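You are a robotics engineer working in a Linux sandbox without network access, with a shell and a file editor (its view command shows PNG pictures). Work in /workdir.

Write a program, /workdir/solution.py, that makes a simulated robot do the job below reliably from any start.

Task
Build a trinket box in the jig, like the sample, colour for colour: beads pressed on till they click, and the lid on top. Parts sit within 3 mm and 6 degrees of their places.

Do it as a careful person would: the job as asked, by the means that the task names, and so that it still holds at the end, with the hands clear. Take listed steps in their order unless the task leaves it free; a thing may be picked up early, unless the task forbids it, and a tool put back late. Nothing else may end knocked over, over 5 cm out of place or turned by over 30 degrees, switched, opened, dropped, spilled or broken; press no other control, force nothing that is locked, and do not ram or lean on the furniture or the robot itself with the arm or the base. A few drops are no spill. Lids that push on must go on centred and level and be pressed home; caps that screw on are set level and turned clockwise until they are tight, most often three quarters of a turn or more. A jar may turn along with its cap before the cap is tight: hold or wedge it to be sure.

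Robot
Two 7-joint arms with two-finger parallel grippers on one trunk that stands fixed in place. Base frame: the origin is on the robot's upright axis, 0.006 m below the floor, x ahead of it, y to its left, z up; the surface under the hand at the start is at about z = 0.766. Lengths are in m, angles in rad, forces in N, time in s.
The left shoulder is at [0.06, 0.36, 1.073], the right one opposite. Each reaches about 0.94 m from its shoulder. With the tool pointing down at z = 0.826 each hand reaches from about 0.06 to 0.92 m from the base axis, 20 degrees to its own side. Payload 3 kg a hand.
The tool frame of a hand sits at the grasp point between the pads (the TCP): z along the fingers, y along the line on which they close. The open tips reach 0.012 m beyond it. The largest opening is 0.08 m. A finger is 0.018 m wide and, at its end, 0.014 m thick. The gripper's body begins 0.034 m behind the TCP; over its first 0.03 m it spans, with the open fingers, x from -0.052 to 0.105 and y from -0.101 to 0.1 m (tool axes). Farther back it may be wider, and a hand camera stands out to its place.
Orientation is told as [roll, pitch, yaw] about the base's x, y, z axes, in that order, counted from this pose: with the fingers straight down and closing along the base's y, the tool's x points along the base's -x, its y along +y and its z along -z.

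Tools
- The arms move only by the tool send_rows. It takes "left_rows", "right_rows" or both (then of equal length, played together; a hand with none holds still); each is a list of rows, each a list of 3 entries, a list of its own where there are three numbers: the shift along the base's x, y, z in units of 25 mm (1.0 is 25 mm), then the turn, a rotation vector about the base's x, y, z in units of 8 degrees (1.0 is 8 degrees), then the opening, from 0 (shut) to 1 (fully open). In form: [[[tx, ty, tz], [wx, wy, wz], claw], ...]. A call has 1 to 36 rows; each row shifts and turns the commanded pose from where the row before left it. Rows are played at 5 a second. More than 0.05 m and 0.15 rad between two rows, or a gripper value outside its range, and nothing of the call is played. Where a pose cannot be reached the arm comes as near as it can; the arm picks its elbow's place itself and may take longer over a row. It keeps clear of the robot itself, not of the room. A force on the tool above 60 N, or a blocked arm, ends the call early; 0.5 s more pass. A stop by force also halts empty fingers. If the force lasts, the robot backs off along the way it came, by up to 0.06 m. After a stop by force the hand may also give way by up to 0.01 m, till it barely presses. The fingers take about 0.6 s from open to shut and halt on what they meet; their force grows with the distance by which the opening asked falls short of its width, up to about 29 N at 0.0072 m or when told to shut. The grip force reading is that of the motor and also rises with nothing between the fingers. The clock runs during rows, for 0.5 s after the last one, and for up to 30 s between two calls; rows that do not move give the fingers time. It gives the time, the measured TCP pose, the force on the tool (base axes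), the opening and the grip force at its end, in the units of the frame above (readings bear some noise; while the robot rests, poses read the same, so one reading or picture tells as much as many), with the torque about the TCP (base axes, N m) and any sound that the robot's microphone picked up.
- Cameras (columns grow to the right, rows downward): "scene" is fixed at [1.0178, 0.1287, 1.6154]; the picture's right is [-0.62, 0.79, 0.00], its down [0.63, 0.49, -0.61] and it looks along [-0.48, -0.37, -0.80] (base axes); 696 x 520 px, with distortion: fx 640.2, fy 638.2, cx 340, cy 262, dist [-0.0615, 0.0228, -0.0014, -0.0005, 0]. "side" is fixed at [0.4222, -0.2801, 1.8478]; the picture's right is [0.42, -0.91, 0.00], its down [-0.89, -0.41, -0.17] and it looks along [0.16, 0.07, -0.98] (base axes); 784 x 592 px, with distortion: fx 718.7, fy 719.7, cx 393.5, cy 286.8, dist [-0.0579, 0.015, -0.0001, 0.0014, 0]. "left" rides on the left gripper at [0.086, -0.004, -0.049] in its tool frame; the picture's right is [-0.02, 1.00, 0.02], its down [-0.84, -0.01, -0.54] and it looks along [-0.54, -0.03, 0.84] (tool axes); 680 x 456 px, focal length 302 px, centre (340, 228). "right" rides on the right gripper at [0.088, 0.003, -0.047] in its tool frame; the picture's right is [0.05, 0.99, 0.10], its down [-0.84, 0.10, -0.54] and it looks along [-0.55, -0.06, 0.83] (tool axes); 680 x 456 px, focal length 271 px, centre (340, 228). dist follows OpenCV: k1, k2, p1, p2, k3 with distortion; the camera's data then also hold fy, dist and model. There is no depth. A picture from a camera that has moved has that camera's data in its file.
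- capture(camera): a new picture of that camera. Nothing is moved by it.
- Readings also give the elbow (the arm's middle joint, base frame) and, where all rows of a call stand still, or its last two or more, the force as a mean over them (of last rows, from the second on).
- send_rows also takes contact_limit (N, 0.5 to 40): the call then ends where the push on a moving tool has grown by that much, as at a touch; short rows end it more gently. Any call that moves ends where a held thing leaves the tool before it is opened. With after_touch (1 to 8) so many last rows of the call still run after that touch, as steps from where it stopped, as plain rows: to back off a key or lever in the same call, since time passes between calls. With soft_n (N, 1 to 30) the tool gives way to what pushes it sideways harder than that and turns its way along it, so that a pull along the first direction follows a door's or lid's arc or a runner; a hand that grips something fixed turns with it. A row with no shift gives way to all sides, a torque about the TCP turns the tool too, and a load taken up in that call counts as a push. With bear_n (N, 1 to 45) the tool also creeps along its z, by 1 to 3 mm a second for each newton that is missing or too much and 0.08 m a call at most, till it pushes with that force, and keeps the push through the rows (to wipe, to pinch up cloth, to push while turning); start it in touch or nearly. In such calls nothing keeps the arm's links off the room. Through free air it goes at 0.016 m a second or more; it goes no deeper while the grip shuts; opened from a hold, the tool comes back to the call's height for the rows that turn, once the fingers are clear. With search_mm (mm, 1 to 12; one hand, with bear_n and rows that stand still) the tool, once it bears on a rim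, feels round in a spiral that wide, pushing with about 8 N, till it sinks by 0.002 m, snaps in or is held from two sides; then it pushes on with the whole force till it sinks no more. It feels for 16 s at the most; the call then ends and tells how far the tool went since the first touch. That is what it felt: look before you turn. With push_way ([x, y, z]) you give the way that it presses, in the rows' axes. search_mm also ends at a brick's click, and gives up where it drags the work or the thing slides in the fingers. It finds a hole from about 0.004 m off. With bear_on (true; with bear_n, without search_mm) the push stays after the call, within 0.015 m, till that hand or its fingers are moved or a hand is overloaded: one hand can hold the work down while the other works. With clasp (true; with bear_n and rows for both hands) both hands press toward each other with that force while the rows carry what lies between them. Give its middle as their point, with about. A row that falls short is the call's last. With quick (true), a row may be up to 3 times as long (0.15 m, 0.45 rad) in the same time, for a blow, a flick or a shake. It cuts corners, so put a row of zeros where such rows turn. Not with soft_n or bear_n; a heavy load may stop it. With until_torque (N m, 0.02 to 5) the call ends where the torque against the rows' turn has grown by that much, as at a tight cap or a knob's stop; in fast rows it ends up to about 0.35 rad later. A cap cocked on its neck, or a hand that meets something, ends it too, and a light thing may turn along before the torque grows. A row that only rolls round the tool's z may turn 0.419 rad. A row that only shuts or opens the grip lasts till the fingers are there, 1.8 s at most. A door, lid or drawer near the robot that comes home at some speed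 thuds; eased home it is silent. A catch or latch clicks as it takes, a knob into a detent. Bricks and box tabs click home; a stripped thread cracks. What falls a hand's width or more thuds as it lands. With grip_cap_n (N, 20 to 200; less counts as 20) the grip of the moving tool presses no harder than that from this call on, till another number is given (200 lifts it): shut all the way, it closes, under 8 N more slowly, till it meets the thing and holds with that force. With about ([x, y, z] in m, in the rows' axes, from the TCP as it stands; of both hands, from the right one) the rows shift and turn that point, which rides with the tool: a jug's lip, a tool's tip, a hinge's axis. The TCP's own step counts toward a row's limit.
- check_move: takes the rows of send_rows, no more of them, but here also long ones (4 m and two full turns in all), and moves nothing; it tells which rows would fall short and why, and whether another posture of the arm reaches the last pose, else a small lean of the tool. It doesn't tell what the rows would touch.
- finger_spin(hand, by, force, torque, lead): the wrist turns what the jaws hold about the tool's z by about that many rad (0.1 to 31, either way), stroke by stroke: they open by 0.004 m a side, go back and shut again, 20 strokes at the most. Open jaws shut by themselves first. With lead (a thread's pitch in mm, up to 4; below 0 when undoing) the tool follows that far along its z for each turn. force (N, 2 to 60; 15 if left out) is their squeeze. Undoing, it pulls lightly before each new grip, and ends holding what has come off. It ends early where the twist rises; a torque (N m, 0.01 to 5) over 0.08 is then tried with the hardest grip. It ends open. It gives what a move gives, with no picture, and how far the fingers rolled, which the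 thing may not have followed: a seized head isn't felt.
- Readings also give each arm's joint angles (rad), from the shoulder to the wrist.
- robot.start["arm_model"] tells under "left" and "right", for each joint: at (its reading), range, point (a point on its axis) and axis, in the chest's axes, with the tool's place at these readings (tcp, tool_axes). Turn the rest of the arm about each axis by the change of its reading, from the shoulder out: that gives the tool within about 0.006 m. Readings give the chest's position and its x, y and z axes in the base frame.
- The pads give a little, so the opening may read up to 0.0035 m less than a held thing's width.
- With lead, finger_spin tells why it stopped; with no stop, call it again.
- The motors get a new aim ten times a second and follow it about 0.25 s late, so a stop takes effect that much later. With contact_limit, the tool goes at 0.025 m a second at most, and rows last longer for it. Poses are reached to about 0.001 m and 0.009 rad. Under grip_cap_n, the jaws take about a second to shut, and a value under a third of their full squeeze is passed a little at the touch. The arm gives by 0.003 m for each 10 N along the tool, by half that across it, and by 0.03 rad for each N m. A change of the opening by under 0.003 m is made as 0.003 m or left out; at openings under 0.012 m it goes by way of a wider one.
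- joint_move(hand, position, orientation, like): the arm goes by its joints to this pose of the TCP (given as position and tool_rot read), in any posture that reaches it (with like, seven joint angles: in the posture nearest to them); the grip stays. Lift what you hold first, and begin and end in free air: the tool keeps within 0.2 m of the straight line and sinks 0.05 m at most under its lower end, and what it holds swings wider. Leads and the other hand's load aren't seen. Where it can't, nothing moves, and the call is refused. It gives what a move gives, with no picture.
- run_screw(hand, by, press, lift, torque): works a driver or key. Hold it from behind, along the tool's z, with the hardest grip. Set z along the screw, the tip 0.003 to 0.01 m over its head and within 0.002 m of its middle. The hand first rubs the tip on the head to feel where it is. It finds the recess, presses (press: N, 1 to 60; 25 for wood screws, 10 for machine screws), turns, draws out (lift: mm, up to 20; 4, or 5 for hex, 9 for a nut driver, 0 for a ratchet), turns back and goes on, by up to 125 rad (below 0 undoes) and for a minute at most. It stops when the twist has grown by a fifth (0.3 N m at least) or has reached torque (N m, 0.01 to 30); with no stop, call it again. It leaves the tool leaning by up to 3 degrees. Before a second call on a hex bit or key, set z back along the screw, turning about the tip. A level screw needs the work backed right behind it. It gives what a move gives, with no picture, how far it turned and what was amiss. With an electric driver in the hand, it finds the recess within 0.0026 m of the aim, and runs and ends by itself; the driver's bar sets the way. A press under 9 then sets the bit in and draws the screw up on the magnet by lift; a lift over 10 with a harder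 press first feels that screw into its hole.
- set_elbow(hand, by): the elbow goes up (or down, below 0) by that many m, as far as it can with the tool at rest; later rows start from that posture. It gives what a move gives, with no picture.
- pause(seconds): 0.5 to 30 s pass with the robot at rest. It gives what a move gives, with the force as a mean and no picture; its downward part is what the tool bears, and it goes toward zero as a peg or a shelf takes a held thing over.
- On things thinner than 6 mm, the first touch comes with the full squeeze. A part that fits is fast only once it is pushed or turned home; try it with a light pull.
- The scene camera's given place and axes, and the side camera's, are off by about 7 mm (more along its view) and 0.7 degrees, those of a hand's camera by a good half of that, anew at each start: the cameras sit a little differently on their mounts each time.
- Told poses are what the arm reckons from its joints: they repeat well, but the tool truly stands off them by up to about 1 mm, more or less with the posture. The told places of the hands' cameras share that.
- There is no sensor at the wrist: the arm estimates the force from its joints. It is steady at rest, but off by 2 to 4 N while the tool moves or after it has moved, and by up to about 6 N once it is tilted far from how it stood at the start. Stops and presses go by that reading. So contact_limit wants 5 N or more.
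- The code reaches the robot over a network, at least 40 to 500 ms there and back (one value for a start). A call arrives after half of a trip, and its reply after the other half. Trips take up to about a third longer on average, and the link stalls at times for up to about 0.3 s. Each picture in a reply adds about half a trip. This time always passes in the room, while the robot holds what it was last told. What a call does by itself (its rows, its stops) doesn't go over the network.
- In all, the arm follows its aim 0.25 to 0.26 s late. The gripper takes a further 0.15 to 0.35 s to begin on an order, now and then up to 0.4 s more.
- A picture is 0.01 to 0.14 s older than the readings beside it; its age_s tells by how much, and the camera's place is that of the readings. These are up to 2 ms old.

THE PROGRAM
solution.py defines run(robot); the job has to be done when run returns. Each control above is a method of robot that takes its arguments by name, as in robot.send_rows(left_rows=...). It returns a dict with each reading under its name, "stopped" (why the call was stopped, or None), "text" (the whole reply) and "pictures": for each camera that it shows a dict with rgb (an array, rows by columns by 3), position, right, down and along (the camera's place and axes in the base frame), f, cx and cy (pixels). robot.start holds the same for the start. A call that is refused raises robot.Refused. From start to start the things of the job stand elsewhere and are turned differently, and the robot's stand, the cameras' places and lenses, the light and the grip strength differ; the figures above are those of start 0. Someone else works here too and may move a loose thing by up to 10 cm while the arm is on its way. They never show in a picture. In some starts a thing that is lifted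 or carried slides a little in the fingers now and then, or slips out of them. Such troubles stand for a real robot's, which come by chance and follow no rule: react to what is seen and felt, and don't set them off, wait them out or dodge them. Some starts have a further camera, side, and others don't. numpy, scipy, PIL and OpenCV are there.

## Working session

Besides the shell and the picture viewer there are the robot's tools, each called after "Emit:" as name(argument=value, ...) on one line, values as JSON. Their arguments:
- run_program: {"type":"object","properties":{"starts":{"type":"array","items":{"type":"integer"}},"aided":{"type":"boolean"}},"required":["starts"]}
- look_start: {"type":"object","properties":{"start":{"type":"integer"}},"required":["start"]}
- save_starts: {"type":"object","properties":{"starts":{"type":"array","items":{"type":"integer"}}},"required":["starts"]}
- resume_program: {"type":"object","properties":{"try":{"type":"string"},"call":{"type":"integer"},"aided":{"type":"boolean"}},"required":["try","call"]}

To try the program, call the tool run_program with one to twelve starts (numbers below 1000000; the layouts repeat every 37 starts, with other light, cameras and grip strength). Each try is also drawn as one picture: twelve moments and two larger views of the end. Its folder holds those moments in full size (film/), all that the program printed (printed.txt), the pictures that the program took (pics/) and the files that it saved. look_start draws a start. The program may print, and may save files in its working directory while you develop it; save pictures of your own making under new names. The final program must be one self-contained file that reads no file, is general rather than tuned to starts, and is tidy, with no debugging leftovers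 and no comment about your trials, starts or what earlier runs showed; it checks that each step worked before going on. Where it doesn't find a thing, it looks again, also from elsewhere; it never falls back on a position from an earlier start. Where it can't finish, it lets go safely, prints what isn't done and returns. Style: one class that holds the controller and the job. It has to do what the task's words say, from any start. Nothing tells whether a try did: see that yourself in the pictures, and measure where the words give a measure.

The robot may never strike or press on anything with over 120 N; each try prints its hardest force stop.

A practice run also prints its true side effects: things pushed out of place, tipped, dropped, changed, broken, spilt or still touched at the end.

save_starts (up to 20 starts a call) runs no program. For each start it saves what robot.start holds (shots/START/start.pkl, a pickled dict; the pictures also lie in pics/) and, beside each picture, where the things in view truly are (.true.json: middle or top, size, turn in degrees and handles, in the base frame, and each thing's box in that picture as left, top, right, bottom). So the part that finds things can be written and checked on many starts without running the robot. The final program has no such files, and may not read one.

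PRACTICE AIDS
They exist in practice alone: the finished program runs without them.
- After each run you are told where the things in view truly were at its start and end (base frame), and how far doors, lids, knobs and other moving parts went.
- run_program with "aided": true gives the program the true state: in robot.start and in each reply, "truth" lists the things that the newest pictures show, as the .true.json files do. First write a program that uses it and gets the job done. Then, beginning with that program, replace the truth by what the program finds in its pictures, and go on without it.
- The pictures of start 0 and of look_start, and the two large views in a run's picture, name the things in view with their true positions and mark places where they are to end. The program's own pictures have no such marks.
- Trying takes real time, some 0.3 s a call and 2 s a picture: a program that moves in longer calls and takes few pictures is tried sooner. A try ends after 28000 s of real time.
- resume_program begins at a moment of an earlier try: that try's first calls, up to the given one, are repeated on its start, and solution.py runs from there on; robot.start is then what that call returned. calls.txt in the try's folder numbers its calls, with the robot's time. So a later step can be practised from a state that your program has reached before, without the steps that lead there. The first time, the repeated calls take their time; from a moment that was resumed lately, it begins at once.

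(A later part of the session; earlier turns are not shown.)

```bash
cd /workdir && ls && wc -l src/*.py && cat build.sh && cat src/a_head.py src/b_geom.py
```

```text
build.sh
pics
runs
shots
solution.py
src
start0
tmp
   57 src/a_head.py
   61 src/b_geom.py
  109 src/c_shapes.py
  266 src/d_vision.py
   37 src/dev.py
  134 src/e_arm.py
  198 src/f_ctrl.py
   35 src/g_calib.py
  180 src/h_find.py
  191 src/i_plan.py
  234 src/j_work.py
  112 src/m_job.py
 1614 total
#!/bin/bash
cd /workdir; cat src/[a-z]_*.py > solution.py; for f in "$@"; do cat $f >> solution.py; done; python3 -c "import solution"
"""Build the trinket box in the jig: bars on the dowels in the sample's order, beads, lid.

Things are found by colour and measured by fitting their edges in the hand cameras' pictures.
The hand cameras are first calibrated on the jig, which also gives the table's height and the
size of the kit. Lengths are in metres, except in the kit's drawings, which are in millimetres.
"""
from collections import Counter
from itertools import permutations, product
from types import SimpleNamespace as Record

import cv2
import numpy as np
from numpy.linalg import inv, norm
from scipy.ndimage import gaussian_filter1d, maximum_filter1d
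from scipy.optimize import least_squares
from scipy.spatial import cKDTree
from scipy.spatial.transform import Rotation

MM = 0.001
DEG = np.pi / 180

# The robot.
SIDE = {'right': -1, 'left': 1}
ARM_LENGTH = 0.7185         # shoulder to wrist, nearly stretched
WRIST_OFFSET = 0.088        # wrist to the tool's axis
TOOL_LENGTH = 0.207         # wrist to TCP along that axis
TWIST_RANGE = (-3.55, 1.98)  # of the last joint, less a margin
FULL_GAP = 0.08
ROW_SHIFT, ROW_TURN, MAX_ROWS = 0.025, 8 * DEG, 36

# The room.
ROUGH_TABLE = 0.766
WORK_AREA = ((0.36, 1.0), (-0.8, 0.56))
TRAVEL_HEIGHT = 0.135       # of the TCP over the table: clears the dowels and the sample
CARRY_HEIGHT = 0.033        # of a carried part's underside: clears the loose parts
CLUTTER_HEIGHT = 0.085      # taken for whatever stands behind the jig
PAPER = ((-0.175, 0.06), (-0.36, 0.25))     # where parts may be laid down, from the jig's middle

# The way of working.
SIGHT = 1.35                # how far to the side a camera sees things well, in camera heights
TOUCH = 7                   # newtons that end a guarded move
PRESS = 50                  # newtons on a bead at the most
HOVER = 0.004               # of a part over the dowels' tips, where it is lined up
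TIP_DEPTH = 0.004           # how far a tilted bar goes onto the dowels
FEELERS = ((0, 0), (0, 0), (1.3, 0), (-1.3, 0), (0, 1.3), (0, -1.3))   # millimetres aside at which a part is tried on
RELEASE = 0.005             # how much wider than a part the fingers open to let it go
DETOUR = 6                  # the cost of laying a part down and taking it anew

# The kit, in millimetres at its nominal size.
COLOURS = ('purple', 'plain', 'green', 'pink')
BAR_LENGTH, BAR_WIDTH, BAR_HEIGHT = 114, 14.3, 12
HOLE = 48                   # holes from a bar's middle, dowels from the floor's centre lines
FLOOR_TOP, SILL_TOP, WALL_TOP, DOWEL_TOP = 6, 18, 66, 76.3
BOARD = 72                  # half the side of the jig's board
BEAD_RADIUS, BEAD_HEIGHT = 8.7, 17
LID_WIDTH, LID_CLEAT, LID_TOP, KNOB_RADIUS, KNOB_TOP = 74, 5.2, 9.1, 8.6, 30
CARD = 5                    # thickness of what the sample stands on


# ---------------------------------------------------------------- poses

def pose(at=(0, 0, 0), yaw=0.0, pitch=0.0, roll=0.0):
    """A 4 x 4 pose: rolled about x, pitched about y, turned about z, then shifted."""
    (ca, cb, cc), (sa, sb, sc) = np.cos([yaw, pitch, roll]), np.sin([yaw, pitch, roll])
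    return np.array([[ca * cb, ca * sb * sc - sa * cc, ca * sb * cc + sa * sc, at[0]],
                     [sa * cb, sa * sb * sc + ca * cc, sa * sb * cc - ca * sc, at[1]],
                     [-sb, cb * sc, cb * cc, at[2]],
                     [0, 0, 0, 1.0]])


def nudge(step):
    """The pose for a step [x, y, z, roll, pitch, yaw]."""
    return pose(step[:3], step[5], step[4], step[3])


def shifted(frame, by):
    moved = frame.copy()
    moved[:3, 3] += by
    return moved


def raised(frame, by):
    return shifted(frame, (0, 0, by))


def apply(frame, points):
    return np.asarray(points) @ frame[:3, :3].T + frame[:3, 3]


def yaw_of(frame):
    return np.arctan2(-frame[0, 1], frame[1, 1])


def tilt_of(frame):
    return np.arccos(np.clip(frame[2, 2], -1, 1))


def turn_between(a, b):
    return Rotation.from_matrix(b[:3, :3] @ a[:3, :3].T).as_rotvec()


def apart(a, b):
    """Distance of two poses along the table."""
    return norm(a[:2, 3] - b[:2, 3])


def wrapped(angle, period=2 * np.pi):
    return (angle + period / 2) % period - period / 2


def block(x, y, z, frame=np.eye(4)):
    """A box given by its spans in a frame, as (pose of its middle, half sizes)."""
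    spans = np.array([x, y, z], float)
    return frame @ pose(spans.mean(1)), np.ptp(spans, axis=1) / 2


def corners(box, margin=0.0):
    return apply(box[0], (box[1] + margin) * np.array(list(product((-1, 1), repeat=3))))
```

```bash
cd /workdir && cat src/c_shapes.py src/d_vision.py
```

```text
# ---------------------------------------------------------------- drawings
# A drawing has edges that a camera can see, and solids (boxes) that hide edges and block the hand.
# An edge is a 'line' through its points, or the outline ('hull') of the convex body they span.

def ring(radius, z, stretch=0.0):
    """A closed level circle; with stretch, its two halves are drawn apart along x."""
    angle = (np.arange(25) + 0.5) * 15 * DEG
    return np.c_[radius * np.cos(angle) + stretch * np.sign(np.cos(angle)),
                 radius * np.sin(angle), np.full(25, z)]


def turned(profile):
    return 'hull', np.vstack([ring(radius, z) for radius, z in profile])


def rectangle(x, y, z):
    return 'line', np.array([[x[i], y[j], z] for i, j in ((0, 0), (1, 0), (1, 1), (0, 1), (0, 0))], float)


def assembled(pieces):
    """One drawing from (drawing, pose) pairs."""
    return Record(edges=[(kind, apply(at, points)) for piece, at in pieces for kind, points in piece.edges],
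                  solids=[(at @ middle, half) for piece, at in pieces for middle, half in piece.solids])


def bar_drawing(drilled=True):
    top = ring(BAR_WIDTH / 2, BAR_HEIGHT, (BAR_LENGTH - BAR_WIDTH) / 2)
    edges = [('line', top)]
    if drilled:
        edges += [('hull', np.vstack([top, top * (1, 1, 0)]))]
        edges += [('line', ring(2.55, BAR_HEIGHT) + (x, 0, 0)) for x in (-HOLE, HOLE)] * 3
    return Record(edges=edges, solids=[block((-55.5, 55.5), (-7.1, 7.1), (0, BAR_HEIGHT))])


def bead_drawing():
    profile = [(7.1, 0), (8.2, 2.6), (8.7, 5.5), (8.9, 8.5), (8.7, 12), (8, 14.6), (6.2, 16.7), (4, 17.4)]
    return Record(edges=[turned(profile)], solids=[block((-7, 7), (-7, 7), (0, 15))])


def lid_drawing():
    half = LID_WIDTH / 2
    edges = [('line', np.array([[-52, y, LID_TOP], [52, y, LID_TOP]])) for y in (-half, half)]
    tip = np.roll(ring(4.7, LID_TOP, 52.2)[:24], 5, axis=0)[:10]
    edges += [('line', tip * (end, 1, 1) + (0, (stick - 3.5) * 9.14, 0)) for stick in range(8) for end in (-1, 1)]
    edges += [turned([(8.3, LID_TOP), (8.8, 26), (7.3, KNOB_TOP)])]
    return Record(edges=edges, solids=[block((-56, 56), (-half, half), (0, LID_TOP)),
                                       block((-6, 6), (-6, 6), (0, KNOB_TOP - 1))])


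def floor_drawing():
    """The stick floor with its two sills, which run along x, and its four dowels."""
    seams = [('line', np.array([[x, -40, FLOOR_TOP], [x, 40, FLOOR_TOP]])) for x in (np.arange(10) - 4.5) * 10.22]
    sticks = Record(edges=seams, solids=[block((-56, 56), (-56, 56), (0, FLOOR_TOP))])
    dowel = Record(edges=[turned([(2.3, SILL_TOP), (2.3, 72), (0.85, DOWEL_TOP)])],
                   solids=[block((-1.5, 1.5), (-1.5, 1.5), (0, 72)), block((-0.5, 0.5), (-0.5, 0.5), (72, 76))])
    return assembled([(sticks, pose())]
                     + [(bar_drawing(drilled=False), pose((0, y, FLOOR_TOP))) for y in (-HOLE, HOLE)]
                     + [(dowel, pose((x, y, 0))) for x, y in product((-HOLE, HOLE), repeat=2)])


def jig_drawing():
    span = (-BOARD, BOARD)
    board = Record(edges=[rectangle(span, span, 0.4)], solids=[block(span, span, (0, 0.3))])
    x, y = (58.3, BOARD), (-30.2, 30.2)
    fence = Record(edges=[rectangle(x, y, FLOOR_TOP)], solids=[block(x, y, (0, FLOOR_TOP))])
    return assembled([(board, pose())] + [(fence, pose(yaw=side * np.pi / 2)) for side in range(4)])


def bar_seat(layer, side):
    """Where a bar belongs on the floor; the lowest layer lies across the sills."""
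    return pose(yaw=(layer + 1) % 2 * np.pi / 2) @ pose((0, side * HOLE, SILL_TOP + layer * BAR_HEIGHT))


BEAD_SEATS = [pose((x, y, WALL_TOP)) for x, y in product((HOLE, -HOLE), repeat=2)]
LID_SEAT = pose((0, 0, WALL_TOP - LID_CLEAT), np.pi / 2)


def sample_drawing():
    walls = Record(edges=[], solids=[block((-56, 56), (-56, 56), (0, WALL_TOP - 1)), block((-60, 60), (-60, 60), (-CARD, 3))])
    return assembled([(walls, pose()), (lid_drawing(), LID_SEAT)] + [(bead_drawing(), seat) for seat in BEAD_SEATS])


def edgewise_bar_drawing():
    bar = bar_drawing()
    return assembled([(Record(edges=bar.edges[1:2], solids=bar.solids), pose((0, BAR_HEIGHT / 2, BAR_WIDTH / 2), roll=np.pi / 2))])


LYING = pose((-BEAD_HEIGHT / 2, 0, BEAD_RADIUS), pitch=np.pi / 2)
DRAWINGS = {'bar': bar_drawing(), 'bead': bead_drawing(), 'lid': lid_drawing(),
            'edgewise bar': edgewise_bar_drawing(), 'lying bead': assembled([(bead_drawing(), LYING)]),
            'floor': floor_drawing(), 'jig': jig_drawing(), 'sample': sample_drawing()}


def finger_blocks(gap):
    """The fingers in the tool's frame: pad, elbow and root of each."""
    steps = ((0.009, 0, 0.014, -0.006, 0.012), (0.01, 0.009, 0.02, -0.014, -0.006), (0.011, 0.012, 0.026, -0.034, -0.014))
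    return [block((-half, half), (side * (gap / 2 + inner), side * (gap / 2 + outer)), (back, front))
            for side in (-1, 1) for half, inner, outer, back, front in steps]


HAND_BLOCKS = [block((-0.019, 0.019), (-0.102, 0.102), (-0.06, -0.034)),     # gripper body
               block((-0.028, 0.028), (-0.104, 0.104), (-0.11, -0.055)),
               block((-0.053, -0.02), (-0.018, 0.018), (-0.082, -0.043)),    # box on its back
               block((0.07, 0.117), (-0.022, 0.022), (-0.085, -0.046)),      # camera
               block((0.02, 0.08), (-0.01, 0.01), (-0.1, -0.066)),           # its bracket
               block((-0.05, 0.05), (-0.05, 0.05), (-0.25, -0.1))]           # flange
HAND_CORNERS = np.vstack([corners(box) for box in HAND_BLOCKS + finger_blocks(0.02)])


# ---------------------------------------------------------------- pictures

def view_of(picture):
    """A picture with its camera's pose and lens."""
    frame = pose(picture['position'])
    frame[:3, :3] = Rotation.from_matrix(np.c_[picture['right'], picture['down'], picture['along']]).as_matrix()
    rgb = np.asarray(picture['rgb'], np.float32)
    return Record(rgb=rgb, frame=frame, focal=np.array([picture['f'], picture.get('fy', picture['f'])]),
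                  centre=np.array([picture['cx'], picture['cy']]), bulge=picture.get('dist', (0, 0))[:2],
                  clear=np.ones(rgb.shape[:2], np.float32), in_front=[])


def pixels(view, in_camera):
    flat = in_camera[..., :2] / np.maximum(in_camera[..., 2:], 0.005)
    square = np.minimum((flat ** 2).sum(-1, keepdims=True), 1)
    return flat * (1 + view.bulge[0] * square + view.bulge[1] * square ** 2) * view.focal + view.centre


def project(view, points):
    return pixels(view, apply(inv(view.frame), points))


def read(image, at):
    """An image's values at a 2-d array of pixel positions; zero outside of it."""
    return cv2.remap(image, at.astype(np.float32), None, cv2.INTER_LINEAR)


def read_at(view, image, points):
    return read(image, project(view, points)[None])[0]


def blanked(view, boxes, margin):
    """The part of a picture that is clear of the hand and of these boxes."""
    mask = view.clear.copy()
    for box in boxes:
        cv2.fillConvexPoly(mask, cv2.convexHull(project(view, corners(box, margin)).round().astype(np.int32)), 0)
    return mask


def level_grid(area, z, step):
    x, y = np.meshgrid(np.arange(*area[0], step), np.arange(*area[1], step), indexing='ij')
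    return np.dstack([x, y, np.full_like(x, z)])


def around(frame, distance):
    return [(middle - distance, middle + distance) for middle in frame[:2, 3]]


def tints(rgb):
    """Redness and yellowness, which hardly depend on brightness."""
    red, green, blue = np.moveaxis(np.log(rgb + 0.06), -1, 0)
    return red - green, (red + green) / 2 - blue


def paper_colour(view, grid):
    """The commonest pale colour at a grid of points: that of the paper on the table."""
    at = project(view, grid)
    seen = read(view.rgb, at)[read(view.clear, at) > 0.99]
    if len(seen) < 200:
        seen = view.rgb[::4, ::4].reshape(-1, 3)
    seen = seen[seen.sum(1) >= np.percentile(seen.sum(1), 35)]
    red, yellow = tints(seen / 200)
    count, reds, yellows = np.histogram2d(red, yellow, 60, [(-0.45, 0.45)] * 2)
    i, j = np.unravel_index(cv2.GaussianBlur(count, (0, 0), 1.5).argmax(), count.shape)
    off = np.hypot(red - reds[i:i + 2].mean(), yellow - yellows[j:j + 2].mean())
    return np.median(seen[off <= max(0.04, off.min())], axis=0)


def sort_colours(view, paper):
    """Balance a picture on the paper's colour and mark the kit's colours in it."""
    view.balanced = view.rgb / paper.astype(np.float32)
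    smooth = cv2.GaussianBlur(view.balanced, (0, 0), 0.8)
    red, yellow = tints(smooth)
    hue, depth = np.arctan2(yellow, red) / DEG, np.hypot(red, yellow)
    ranges = {'red': (-62, 38, 0.17), 'green': (112, 175, 0.3), 'plain': (52, 108, 0.17), 'bead': (68, 104, 0.62)}
    view.colours = {name: ((hue > low) & (hue <= high) & (depth > least)).astype(np.float32)
                    for name, (low, high, least) in ranges.items()}
    view.colours['paper'] = ((depth < 0.14) & (smooth.mean(2) > 0.45)).astype(np.float32)
    view.colours['dark'] = ((smooth.mean(2) < 0.4) & (red < 0.05)).astype(np.float32)


def pinkness(balanced):
    """Above zero for pink and below it for purple, also where a picture is too bright."""
    red, green, blue = np.moveaxis(np.log(balanced + 0.06), -1, 0)
    return green - blue + 1.5 * (red - blue) + 0.33


# ---------------------------------------------------------------- finding by colour

def patch(length, width, at=(0, 0)):
    """Points that fill a rectangle."""
    x, y = np.meshgrid(np.arange(0.5, length) - length / 2, np.arange(0.5, width) - width / 2)
    return np.c_[x.ravel(), y.ravel()] + at


def disc(outer, inner=0, at=(0, 0)):
    points = patch(2 * outer, 2 * outer)
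    return points[(norm(points, axis=1) < outer) & (norm(points, axis=1) >= inner)] + at


def both_sides(points):
    return np.vstack([points, -points])


def bar_pattern(colour):
    """A pattern lists (colour, points, weight): where a thing seen from above has a colour, and where not."""
    return [(colour, patch(108, 10), 1), (colour, both_sides(patch(100, 5, (0, 14))), -0.45),
            (colour, both_sides(patch(8, 12, (63, 0))), -0.25)]


BEAD_PATTERN = [('bead', disc(7), 0.6), ('bead', disc(17, 12), -0.6), ('plain', disc(7), 0.4), ('plain', disc(17, 12), -0.4)]
LID_PATTERN = [('red', disc(21), 0.5), ('plain', both_sides(patch(26, 70, (42, 0))), 0.5),
               ('plain', both_sides(patch(110, 8, (0, 44))), -0.2), ('plain', both_sides(patch(8, 70, (64, 0))), -0.2)]
SAMPLE_PATTERN = [('red', disc(21), 0.35), ('plain', both_sides(patch(26, 70, (42, 0))), 0.2),
                  ('bead', np.vstack([disc(6, at=seat[:2, 3]) for seat in BEAD_SEATS]), 0.45),
                  ('bead', both_sides(patch(60, 10, (0, HOLE))), -0.3)]
JIG_PATTERN = [('plain', patch(140, 140), 0.5), ('red', disc(25), -1),
               ('plain', both_sides(np.vstack([patch(140, 10, (0, 66)), patch(10, 140, (66, 0))])), 0.5),
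               ('plain', both_sides(np.vstack([patch(160, 10, (0, 79)), patch(10, 160, (79, 0))])), -1)]

# Kind, colour, pattern, its height, step of its turns, room that one takes, and how many there are.
SOUGHT = [('lid', None, LID_PATTERN, LID_TOP, 6, (70, 50), 1),
          ('bar', 'red', bar_pattern('red'), 7, 4, (80, 11), 4),
          ('bar', 'green', bar_pattern('green'), 7, 4, (80, 11), 2),
          ('bar', 'plain', bar_pattern('plain'), 7, 4, (80, 11), 2),
          ('bead', None, BEAD_PATTERN, 9, 180, (13, 13), 4)]


def match(view, pattern, area, z, scale, yaws, mask=None, step=2 * MM):
    """How well a pattern fits at each place of a level area: the places, scores and best turns."""
    grid = level_grid(area, z, step)
    at = project(view, grid)
    mask = view.clear if mask is None else mask
    maps = {colour: read(view.colours[colour] * mask, at) for colour, _, _ in pattern}
    half = int(max(norm(points, axis=1).max() for _, points, _ in pattern) * scale / step) + 2
    scores = []
    for yaw in yaws:
        kernels = {colour: np.zeros((2 * half + 1,) * 2, np.float32) for colour in maps}
        for colour, points, weight in pattern:
            cells = np.round(points @ pose(yaw=yaw)[:2, :2].T * scale / step).astype(int) + half
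            np.add.at(kernels[colour], tuple(cells.T), weight / len(points))
        scores.append(sum(cv2.filter2D(maps[colour], -1, kernels[colour], borderType=cv2.BORDER_CONSTANT)
                          for colour in maps))
    return grid, np.max(scores, 0), np.asarray(yaws)[np.argmax(scores, 0)]


def peaks(matched, least, spacing, most):
    """The best matches as (score, pose); none lies within another's spacing (along it, across it)."""
    grid, score, yaw = matched
    found = []
    while len(found) < most and score.max() > least:
        best = np.unravel_index(score.argmax(), score.shape)
        found.append((float(score[best]), pose(grid[best], yaw[best])))
        score = np.where((abs(apply(inv(found[-1][1]), grid)[..., :2]) < spacing).all(-1), 0, score)
    return found


# ---------------------------------------------------------------- measuring by edges

def hidden_by(boxes, points, eye, slack):
    """Which points have one of the boxes between them and the eye, farther off than slack."""
    hidden = np.zeros(len(points), bool)
    for middle, half in boxes:
        into = inv(middle)
        start = apply(into, points)
        way = apply(into, eye) - start
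        way = way / norm(way, axis=1, keepdims=True) + 1e-12
        a, b = (-half - start) / way, (half - start) / way
        hidden |= np.maximum(np.minimum(a, b).max(1), slack) < np.maximum(a, b).min(1)
    return hidden


def visible_edges(view, drawing, to_camera, spacing):
    """Points along the edges that the camera sees, and the edges' directions in the picture."""
    points, ahead = [], []
    for kind, line in drawing.edges:
        if kind == 'hull':
            hull = cv2.convexHull(pixels(view, apply(to_camera, line)).astype(np.float32), returnPoints=False)
            line = line[np.append(hull, hull[0])]
        run = np.r_[0, np.cumsum(norm(np.diff(line, axis=0), axis=1))]
        stops = np.arange(spacing / 2, run[-1] - 0.05, spacing)
        for out, at in ((points, stops), (ahead, stops + 0.05)):
            out.append(np.column_stack([np.interp(at, run, column) for column in line.T]))
    points, ahead = np.vstack(points), np.vstack(ahead)
    in_camera = apply(to_camera, points)
    at = pixels(view, in_camera)
    keep = ((at > 4) & (at < np.array(view.clear.shape[::-1]) - 5)).all(1)
    keep &= ~hidden_by(view.in_front, in_camera, np.zeros(3), 0)
    if len(drawing.solids) > 1:
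        keep &= ~hidden_by(drawing.solids, points, inv(to_camera)[:3, 3], 0.8)
    along = pixels(view, apply(to_camera, ahead[keep])) - at[keep]
    return points[keep], along / (norm(along, axis=1, keepdims=True) + 1e-12)


def edge_profiles(shots, x, spread, offsets, spacing):
    """For each edge point: how it moves across its edge with the unknowns, and the contrast along that way."""
    slopes, contrasts = [np.zeros((0, len(x)))], [np.zeros((0, len(offsets)))]
    for view, drawing, place in shots:
        points, along = visible_edges(view, drawing, place(x), spacing)
        if not len(points):
            continue
        at = pixels(view, apply(place(x), points))
        across = along[:, ::-1] * (-1, 1)
        slopes.append(np.column_stack([((pixels(view, apply(place(x + step), points)) - at) * across).sum(1) * 100
                                       for step in np.diag(spread) / 100]))
        line = at[:, None] + across[:, None] * offsets[:, None]
        line = np.clip(line, 1, np.array(view.clear.shape[::-1]) - 2)
        colour = sum(read(view.balanced, line + side * along[:, None]) for side in (-1, 0, 1)) / 3
        change = gaussian_filter1d(colour, 1.3, axis=1, order=1) / (offsets[1] - offsets[0])
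        contrasts.append(norm(change - 0.5 * change.mean(2, keepdims=True), axis=2))
    return np.vstack(slopes), np.vstack(contrasts)


def edginess(contrast):
    return contrast ** 2 / (contrast ** 2 + 0.025 ** 2)


def search_step(slope, contrast, offsets):
    """The step, in spreads, that lays the most points on edges: a random search that narrows down."""
    chance = np.random.default_rng(0)
    some = chance.permutation(len(slope))[:500]
    slope, strength = slope[some], np.sqrt(np.minimum(contrast[some], 0.15))
    tries = chance.normal(size=(1500, slope.shape[1]))
    for _ in range(5):
        shift = (tries @ slope.T - offsets[0]) / (offsets[1] - offsets[0])
        blurred = gaussian_filter1d(strength, max(1.0, 0.2 * np.median(shift.std(0))), axis=1)
        score = blurred[np.arange(len(slope)), np.clip(shift.round().astype(int), 0, len(offsets) - 1)].mean(1)
        best = tries[np.argsort(-score * (1 - 0.002 * (tries ** 2).sum(1)))[:30]]
        tries = np.repeat(best, 20, axis=0) + chance.normal(size=(600, 30)) @ (best - best.mean(0)) * 0.08
    return best[:5].mean(0)


def fit(shots, spread, search=10, spacing=1.5):
    """Find the unknowns that lay drawings on the edges in pictures.

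    A shot is (view, drawing, place), where place(unknowns) takes the drawing into the camera's frame.
    The unknowns are expected near zero, within their spread. Edges are first sought `search` pixels wide.
    Gives the unknowns and the share of the drawings' edges that was found.
    """
    spread = np.asarray(spread, float)
    x = np.zeros(len(spread))
    if search:
        offsets = np.arange(-search, search + 0.1, 0.5)
        slope, contrast = edge_profiles(shots, x, spread, offsets, spacing)
        if len(slope) < 12:
            return x, 0.0
        x = search_step(slope, contrast, offsets) * spread
    offsets = np.arange(-5, 5.1, 0.5)
    for reach in (3, 2, 1.5, 1.5):
        slope, contrast = edge_profiles(shots, x, spread, offsets, spacing)
        if len(slope) < 12:
            return x, 0.0
        before, here, after = contrast[:, :-2], contrast[:, 1:-1], contrast[:, 2:]
        merit = here * (here >= before) * (here > after) * np.exp(-(offsets[1:-1] / reach) ** 2)
        pick = np.arange(len(slope)), merit.argmax(1)
        bend = np.minimum(before[pick] - 2 * here[pick] + after[pick], -1e-9)
        found = offsets[1:-1][pick[1]] + 0.25 * np.clip((before[pick] - after[pick]) / bend, -1, 1)
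        step = np.zeros(len(x))
        for _ in range(6):
            weight = 0.5 * edginess(here[pick]) / (1 + ((slope @ step - found) * 2 / reach) ** 2) ** 2
            step = np.linalg.solve(slope.T @ (slope * weight[:, None]) + np.eye(len(x)),
                                   slope.T @ (weight * found) - x / spread)
        x = x + step * spread
    return x, float(np.mean(edginess(here[pick]) * (abs(slope @ step - found) < 1)))
```

```bash
cd /workdir && cat src/e_arm.py src/f_ctrl.py src/g_calib.py
```

```text
# ---------------------------------------------------------------- what an arm can do

def tool_pose(at, yaw, lean=0.0, roll=0.0):
    """The tool pointing down, its camera behind it as seen along yaw; lean raises the camera."""
    return pose(at, yaw, 0, roll) @ pose(pitch=np.pi + lean)


def shoulder(hand):
    return np.array([0.06, 0.36 * SIDE[hand], 1.073])


def bearing(hand, point):
    way = point - shoulder(hand)
    return np.arctan2(way[1], way[0])


def posture(hand, tool):
    """How far the arm is from being stretched, and the angle of its last joint."""
    x, y, z = apply(inv(tool), shoulder(hand)) + (0, 0, TOOL_LENGTH)
    middle = np.mean(TWIST_RANGE)
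    return (ARM_LENGTH - np.hypot(np.hypot(x, y) - WRIST_OFFSET, z),
            middle + wrapped(SIDE[hand] * np.arctan2(y, x) - middle))


def strain(hand, tool):
    """A cost that grows near the arm's limits and is infinite beyond them."""
    slack, twist = posture(hand, tool)
    spare = min(twist - TWIST_RANGE[0], TWIST_RANGE[1] - twist)
    if slack < 0 or spare < 0:
        return np.inf
    return 3 * max(0, 1 - slack / 0.012) ** 2 + 2 * max(0, 1 - spare / 0.3) ** 2


def within_reach(hand, tool, slack=4 * MM):
    """This pose, drawn level toward the shoulder as far as needed."""
    inward = -pose(yaw=bearing(hand, tool[:3, 3]))[:3, 0]
    for _ in range(6):
        tool = shifted(tool, inward * max(0, slack - posture(hand, tool)[0]))
    return tool


def swing_and_turn(hand, tool):
    """The tool's tilt, as a rotation vector, and its yaw, counted the way that the wrist can go."""
    axis = np.cross((0, 0, -1), tool[:3, 2])
    swing = axis / (norm(axis) + 1e-12) * np.arctan2(norm(axis), -tool[2, 2])
    yaw = yaw_of(Rotation.from_rotvec(-swing).as_matrix() @ tool[:3, :3])
    middle = bearing(hand, tool[:3, 3]) + SIDE[hand] * np.mean(TWIST_RANGE)
    return swing, middle + wrapped(yaw - middle)


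def glide(hand, start, end, stride):
    """Poses, one a row, that lead from start to end and ease in and out."""
    (swing_a, yaw_a), (swing_b, yaw_b) = swing_and_turn(hand, start), swing_and_turn(hand, end)
    way = end[:3, 3] - start[:3, 3]
    rows = max(norm(way) / stride, np.hypot(norm(swing_b - swing_a), yaw_b - yaw_a) / 0.125)
    steps = np.r_[0.5, np.ones(max(0, int(np.ceil(rows - 1.25)))), 0.5, 0.25]
    poses = []
    for share in np.cumsum(steps) / steps.sum():
        tool = tool_pose(start[:3, 3] + share * way, yaw_a + share * (yaw_b - yaw_a))
        tool[:3, :3] = Rotation.from_rotvec(swing_a + share * (swing_b - swing_a)).as_matrix() @ tool[:3, :3]
        poses.append(tool)
    return poses


def filled(boxes, step=5 * MM):
    """Points on the sides and tops of boxes."""
    points = []
    for middle, half in boxes:
        grid = np.stack(np.meshgrid(*[np.linspace(-1, 1, int(2 * size / step) + 2) for size in half]), -1)
        points.append(apply(middle, grid[(abs(grid[..., :2]).max(-1) == 1) | (grid[..., 2] == 1)] * half))
    return np.vstack(points)


def clearance(boxes, points):
    """The least distance from points to boxes that lie along the axes."""
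    return min(np.sqrt((np.maximum(abs(points - middle[:3, 3]) - half, 0) ** 2).sum(1).min(initial=1.0))
               for middle, half in boxes)


def hand_room(hand, tool, gap, points):
    """The least distance from points to the fingers, the hand and the wrist."""
    local = apply(inv(tool), points)
    x, y, _ = apply(inv(tool), shoulder(hand))
    wrist = np.r_[np.array([x, y]) * WRIST_OFFSET / np.hypot(x, y), -TOOL_LENGTH]
    above = local[local[:, 2] < -0.025]
    return min(clearance(finger_blocks(gap), local[abs(local[:, 0]) < 0.02]), clearance(HAND_BLOCKS, above),
               norm(above - wrist, axis=1).min(initial=1.0) - 0.085)


def crowding(room):
    """A cost that grows as the hand's room shrinks and is infinite without any."""
    return np.inf if room < 0.5 * MM else 3 * max(0, 1 - room / (5 * MM)) ** 2


NO_WAY = Record(cost=np.inf)


def ranked(options):
    """Those options that can be done, the cheapest first."""
    return sorted((option for option in options if option.cost < np.inf), key=lambda option: option.cost)


def cheapest(options):
    return (ranked(options) + [NO_WAY])[0]


# ---------------------------------------------------------------- grips

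def grip(cost, lean, tip_height, offset=0, yaw=0, turns=(0, 180), firm=True, laid=None):
    """The tool's pose in a part's frame, the fingertips so many millimetres over the part's underside.

    The part's turns make no difference to it. A firm grip can fit a part. A part that is to be laid down
    otherwise than it was taken has the grip for that in laid.
    """
    height = tip_height + 12 * np.cos(lean * DEG) + 9 * abs(np.sin(lean * DEG))
    tool = tool_pose((offset * MM, 0, height * MM), yaw * DEG, lean * DEG)
    return Record(cost=cost, tool=tool, turns=turns, firm=firm, laid=laid, name=(lean, tip_height, offset, yaw))


ALL_ROUND = range(0, 360, 15)
GRIPS = {'bar': [grip(0.05 * abs(lean) + 0.05 * abs(offset - 8), lean, 2, offset, firm=lean >= 0 and 0 < offset < 35)
                 for lean, offset in product((0, 10, 20, 30, 38, 45, -15, -30), (8, 19, 30, 42, -10, -30))],
         'bead': [grip(0.1 * abs(lean), lean, 2, turns=ALL_ROUND, firm=lean >= 0) for lean in (0, 8, 16, 24, 32, 40, -15)],
         'lid': [grip(0.05 * abs(lean - 10), lean, 14, yaw=yaw) for lean, yaw in product((10, 0, 25, 38), range(0, 180, 30))]}
RIGHTING_GRIPS = [grip(0, 45, 2, 2, turns=(0,), laid=grip(0, -22, 1.5, turns=ALL_ROUND)),      # stand a bead up
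                  grip(0, -22, 2, -3, turns=(180,), laid=grip(0, 45, 1.5, turns=ALL_ROUND))]
GRIP_WIDTH = {'bar': BAR_WIDTH, 'bead': 2 * BEAD_RADIUS, 'lid': 2 * KNOB_RADIUS}
SKEWS = {'bar': (0, -15, 15, -30, 30), 'bead': (0,), 'lid': (0,)}           # that closing fingers set right
ROLLS = {'bar': sorted(range(-32, 33, 4), key=abs), 'bead': (0,), 'lid': (0,)}   # that the dowels set right
# How far a part may sit off in the fingers: along its own axes, then in yaw, pitch and roll.
PLAY = {kind: np.multiply(play, [MM] * 3 + [DEG] * 3) for kind, play in
        {'bar': (1.5, 0.6, 1.2, 0.4, 2.5, 0.4), 'bead': (1.2, 0.6, 0.4, 0.01, 0.01, 0.01), 'lid': (1.5, 0.6, 1.2, 3, 2, 2)}.items()}


# ---------------------------------------------------------------- the controller and the job

def loose_part(kind, colour, at, upright=True, astray=False):
    """A part that is still to be fitted. One that is astray does not lie flat on the table."""
    return Record(kind=kind, colour=colour, pose=at, upright=upright, astray=astray)


def alike(a, b):
    return (a.kind, a.colour) == (b.kind, b.colour)


def name_of(part):
    return f'{part.colour} {part.kind}' if part.colour else part.kind


class Mishap(Exception):
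    """Something went otherwise than planned."""


class BoxBuilder:
    def __init__(self, robot):
        self.robot = robot
        self.state = robot.start
        self.claw = {hand: 1.0 for hand in SIDE}
        self.aim = {hand: self.tool(hand) for hand in SIDE}
        self.working = 'right'
        self.held = None
        self.clicked = False
        self.told_mount = {hand: inv(self.tool(hand)) @ view_of(robot.start['pictures'][hand]).frame for hand in SIDE}
        self.mount = dict(self.told_mount)
        self.table = ROUGH_TABLE
        self.scale = 0.97 * MM      # metres to a millimetre of the drawings
        self.jig = None
        self.jig_for = {}           # the jig's pose as each arm reckons it
        self.floor = None
        self.sample = None
        self.loose = []
        self.steps = []
        self.built = []
        self.faults = []
        self.clutter = np.zeros((0, 3))

    # ------------------------------------------------------------ moving

    def tool(self, hand):
        roll, pitch, yaw = self.state[hand + '_tool_rot']
        return pose(self.state[hand + '_position'], yaw, pitch, roll) @ pose(pitch=np.pi)

    def gap(self, hand):
        return self.state[hand + '_finger_gap']

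    def follow(self, hand, poses, rest=0, **options):
        """Send the tool through poses, one a row, and let it rest for some rows. True if nothing stopped it."""
        poses = [self.aim[hand]] + poses
        poses += poses[-1:] * rest
        rows = [[((b[:3, 3] - a[:3, 3]) / ROW_SHIFT).tolist(), (turn_between(a, b) / ROW_TURN).tolist(), self.claw[hand]]
                for a, b in zip(poses, poses[1:])]
        for first in range(0, len(rows), MAX_ROWS):
            self.state = self.robot.send_rows(**{hand + '_rows': rows[first:first + MAX_ROWS]}, **options)
            self.clicked |= any(sound in str(self.state.get('heard')) for sound in ('snap', 'click'))
            if self.state['stopped']:
                self.aim[hand] = self.tool(hand)
                return False
        self.aim[hand] = poses[-1]
        return True

    def mend_aim(self, hand):
        """A free tool at rest stands where it was told to, but for the arm's finest step: learn that place from it."""
        aim, tool = self.aim[hand], self.tool(hand)
        shift, turn = tool[:3, 3] - aim[:3, 3], turn_between(aim, tool)
        share = 0.3 if norm(shift) < 1.2 * MM and norm(turn) < 0.6 * DEG else 1.0
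        if share == 1: dbg('aim off', (shift * 1000).round(1), (turn / DEG).round(1))
        self.aim[hand] = shifted(aim, share * shift)
        self.aim[hand][:3, :3] = Rotation.from_rotvec(share * turn).as_matrix() @ aim[:3, :3]

    def go(self, hand, path, rest):
        """Follow a path through free air."""
        if not self.follow(hand, path, rest):
            raise Mishap(f'the {hand} arm was stopped: {self.state["stopped"]}')
        if rest > 1:
            self.mend_aim(hand)

    def move(self, hand, to, stride=0.02, rest=2):
        self.go(hand, glide(hand, self.aim[hand], to, stride), rest)

    def lower(self, hand, to, stride=5 * MM):
        """Go down to a pose, slowly and only until a touch; gives the height that was left."""
        way = self.aim[hand][:3, 3] - to[:3, 3]
        free = self.follow(hand, glide(hand, self.aim[hand], to, stride), 1, contact_limit=TOUCH)
        left = self.tool(hand)[2, 3] - to[2, 3]
        if not free:
            self.aim[hand] = shifted(to, way * np.clip(left / max(way[2], MM), 0, 1))
        return left

    def overhead(self, hand, tool):
        return within_reach(hand, raised(tool, max(0, self.table + TRAVEL_HEIGHT - tool[2, 3])))

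    def rise(self, hand, height=TRAVEL_HEIGHT):
        """Go straight up to a height over the table, unless the tool is there already."""
        by = self.table + height - self.aim[hand][2, 3]
        if by > 5 * MM:
            self.go(hand, [within_reach(hand, tool, 0) for tool in glide(hand, self.aim[hand], raised(self.aim[hand], by), 0.016)], 2)

    def change_to(self, hand):
        """Park the other hand, and place the jig by this arm's reckoning."""
        if self.working not in (None, hand):
            self.park(self.working)
        self.working = hand
        if hand in self.jig_for:
            self.floor = self.jig_for[hand] @ inv(self.jig) @ self.floor
            self.jig, self.table = self.jig_for[hand], self.jig_for[hand][2, 3]

    def travel(self, hand, to):
        """Go up, across above everything, and down to a pose."""
        self.change_to(hand)
        self.rise(hand)
        above = self.overhead(hand, to)
        path = [within_reach(hand, tool) for tool in glide(hand, self.aim[hand], above, 0.036)]
        self.go(hand, path + (glide(hand, above, to, 0.02) if norm(above - to) > 0 else []), 2)

    def park(self, hand):
        self.travel(hand, tool_pose((0.38, 0.42 * SIDE[hand], self.table + 0.27), 0))
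        self.working = None

    def set_gap(self, hand, gap):
        self.claw[hand] = gap / FULL_GAP
        self.follow(hand, [], 3)

    # ------------------------------------------------------------ looking

    def sized(self, frame):
        """What takes a drawing's millimetres to a thing at this pose."""
        return frame @ np.diag([self.scale] * 3 + [1])

    def in_metres(self, frame):
        return shifted(frame, frame[:3, 3] * (self.scale - 1))

    def seat_of(self, step):
        return self.floor @ self.in_metres(step.seat)

    def entry_height(self, step):
        """How far over its seat a part first meets the dowels, or the lid the beads."""
        return ((WALL_TOP + BEAD_HEIGHT if step.kind == 'lid' else DOWEL_TOP) - step.seat[2, 3]) * self.scale

    def developed(self, camera, picture):
        """A picture with its camera's calibrated pose, what the hand hides of it, and its colours."""
        view = view_of(picture)
        if camera in SIDE:
            view.tool = view.frame @ inv(self.told_mount[camera])
            view.frame = view.tool @ self.mount[camera]
            blocks = finger_blocks(self.gap(camera)) + HAND_BLOCKS[:1]
            view.in_front = [(inv(self.mount[camera]) @ middle, half + MM) for middle, half in blocks]
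            view.clear = blanked(view, [(view.tool @ middle, half) for middle, half in blocks], 2 * MM)
        grid = level_grid(WORK_AREA, self.table, 4 * MM) if self.jig is None else apply(self.jig, level_grid(PAPER, 0, 3 * MM))
        sort_colours(view, paper_colour(view, grid))
        return view

    def look(self, camera):
        return self.developed(camera, self.robot.capture(camera=camera)['pictures'][camera])

    def look_at(self, hand, point, tool, height=TRAVEL_HEIGHT):
        """With the tool turned as given, take a picture that has a point well clear of the fingers."""
        tool = raised(tool, self.table + height - tool[2, 3])
        camera = tool @ self.mount[hand]
        ray = camera[:3, :3] @ (0, -0.2, 1)
        hit = camera[:3, 3] + ray * (point[2] - camera[2, 3]) / ray[2]
        self.travel(hand, within_reach(hand, shifted(tool, point - hit)))
        return self.look(hand)

    # ------------------------------------------------------------ the jig and the cameras

    def jig_candidates(self, views):
        """Places that look like the jig in these pictures, the likeliest first."""
        votes = 0
        for view in views:
            grid, score, _ = match(view, JIG_PATTERN, WORK_AREA, self.table, self.scale,
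                                   np.arange(-45, 45, 10) * DEG, step=5 * MM)
            votes = votes + cv2.dilate(np.maximum(score, 0), np.ones((7, 7))) ** 3
        votes = cv2.GaussianBlur(votes, (0, 0), 2)
        return [at for _, at in peaks((grid, votes, votes * 0), 0.03, (0.1, 0.1), 3)]

    def jig_in(self, view, near):
        """The floor's pose by one picture, and the share of its edges that bear it out."""
        guesses = []
        for z in self.table + np.arange(-0.032, 0.025, 0.006):
            guesses += peaks(match(view, JIG_PATTERN, around(near, 0.15), z, self.scale, np.arange(-45, 45, 3) * DEG),
                             0.3, (0.1, 0.1), 1)
        results = [(None, 0.0)]
        drawing = assembled([(DRAWINGS['floor'], pose()), (DRAWINGS['jig'], pose())])
        for (_, guess), turn in product(sorted(guesses, key=lambda found: -found[0])[:3], (0, np.pi / 2)):
            def at(x):
                return guess @ pose(x[:3], turn + x[3])
            x, share = fit([(view, drawing, lambda x: inv(view.frame) @ self.sized(at(x)))],
                           [2 * MM, 2 * MM, 4 * MM, 1.5 * DEG], spacing=3)
            results.append((at(x), share))
        return max(results, key=lambda result: result[1])

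    def calibrate(self, hand, near):
        """Look at the jig from five sides; find the camera's mounting, the jig's pose and the kit's size."""
        sights = []
        for turn, lean, height in ((-70, 20, 0.14), (0, 0, 0.115), (0, 0, 0.25), (90, -10, 0.125), (170, 35, 0.13)):
            yaw = bearing(hand, near[:3, 3]) - SIDE[hand] * turn * DEG
            view = self.look_at(hand, near[:3, 3], tool_pose(near[:3, 3], yaw, lean * DEG), height)
            floor, share = self.jig_in(view, near)
            if share > 0.55:
                sights.append((view, floor))
                near = floor
        if len(sights) < 4:
            return False

        def solved(x):
            return self.mount[hand] @ nudge(x[:6]), near @ pose(x[6:9], x[9]), self.scale * (1 + x[10])

        def place(x, view):
            mount, floor, scale = solved(x)
            return inv(view.tool @ mount) @ floor @ np.diag([scale] * 3 + [1])

        def misfit(x):
            marks = corners(block((-HOLE, HOLE), (-HOLE, HOLE), (0, SILL_TOP)))
            return np.r_[np.ravel([pixels(view, apply(place(x, view), marks)) - project(view, apply(self.sized(floor), marks))
                                   for view, floor in sights]), x / spread]

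        spread = np.r_[[5 * MM] * 3, [0.5 * DEG] * 3, [10 * MM] * 3, DEG, 0.04]
        drawing = assembled([(DRAWINGS['floor'], pose()), (DRAWINGS['jig'], pose())])
        rough = least_squares(misfit, spread * 0, x_scale=spread).x
        fine, share = fit([(view, drawing, lambda x, view=view: place(rough + x, view)) for view, _ in sights], spread, search=0)
        dbg('calib', hand, share, (rough + fine) / np.r_[[MM] * 3, [DEG] * 3, [MM] * 3, DEG, 1], fine / np.r_[[MM] * 3, [DEG] * 3, [MM] * 3, DEG, 1])
        if share > 0.55:
            self.mount[hand], self.jig, self.scale = solved(rough + fine)
            self.jig_for[hand], self.floor, self.table = self.jig, self.jig, self.jig[2, 3]
        return share > 0.55
```

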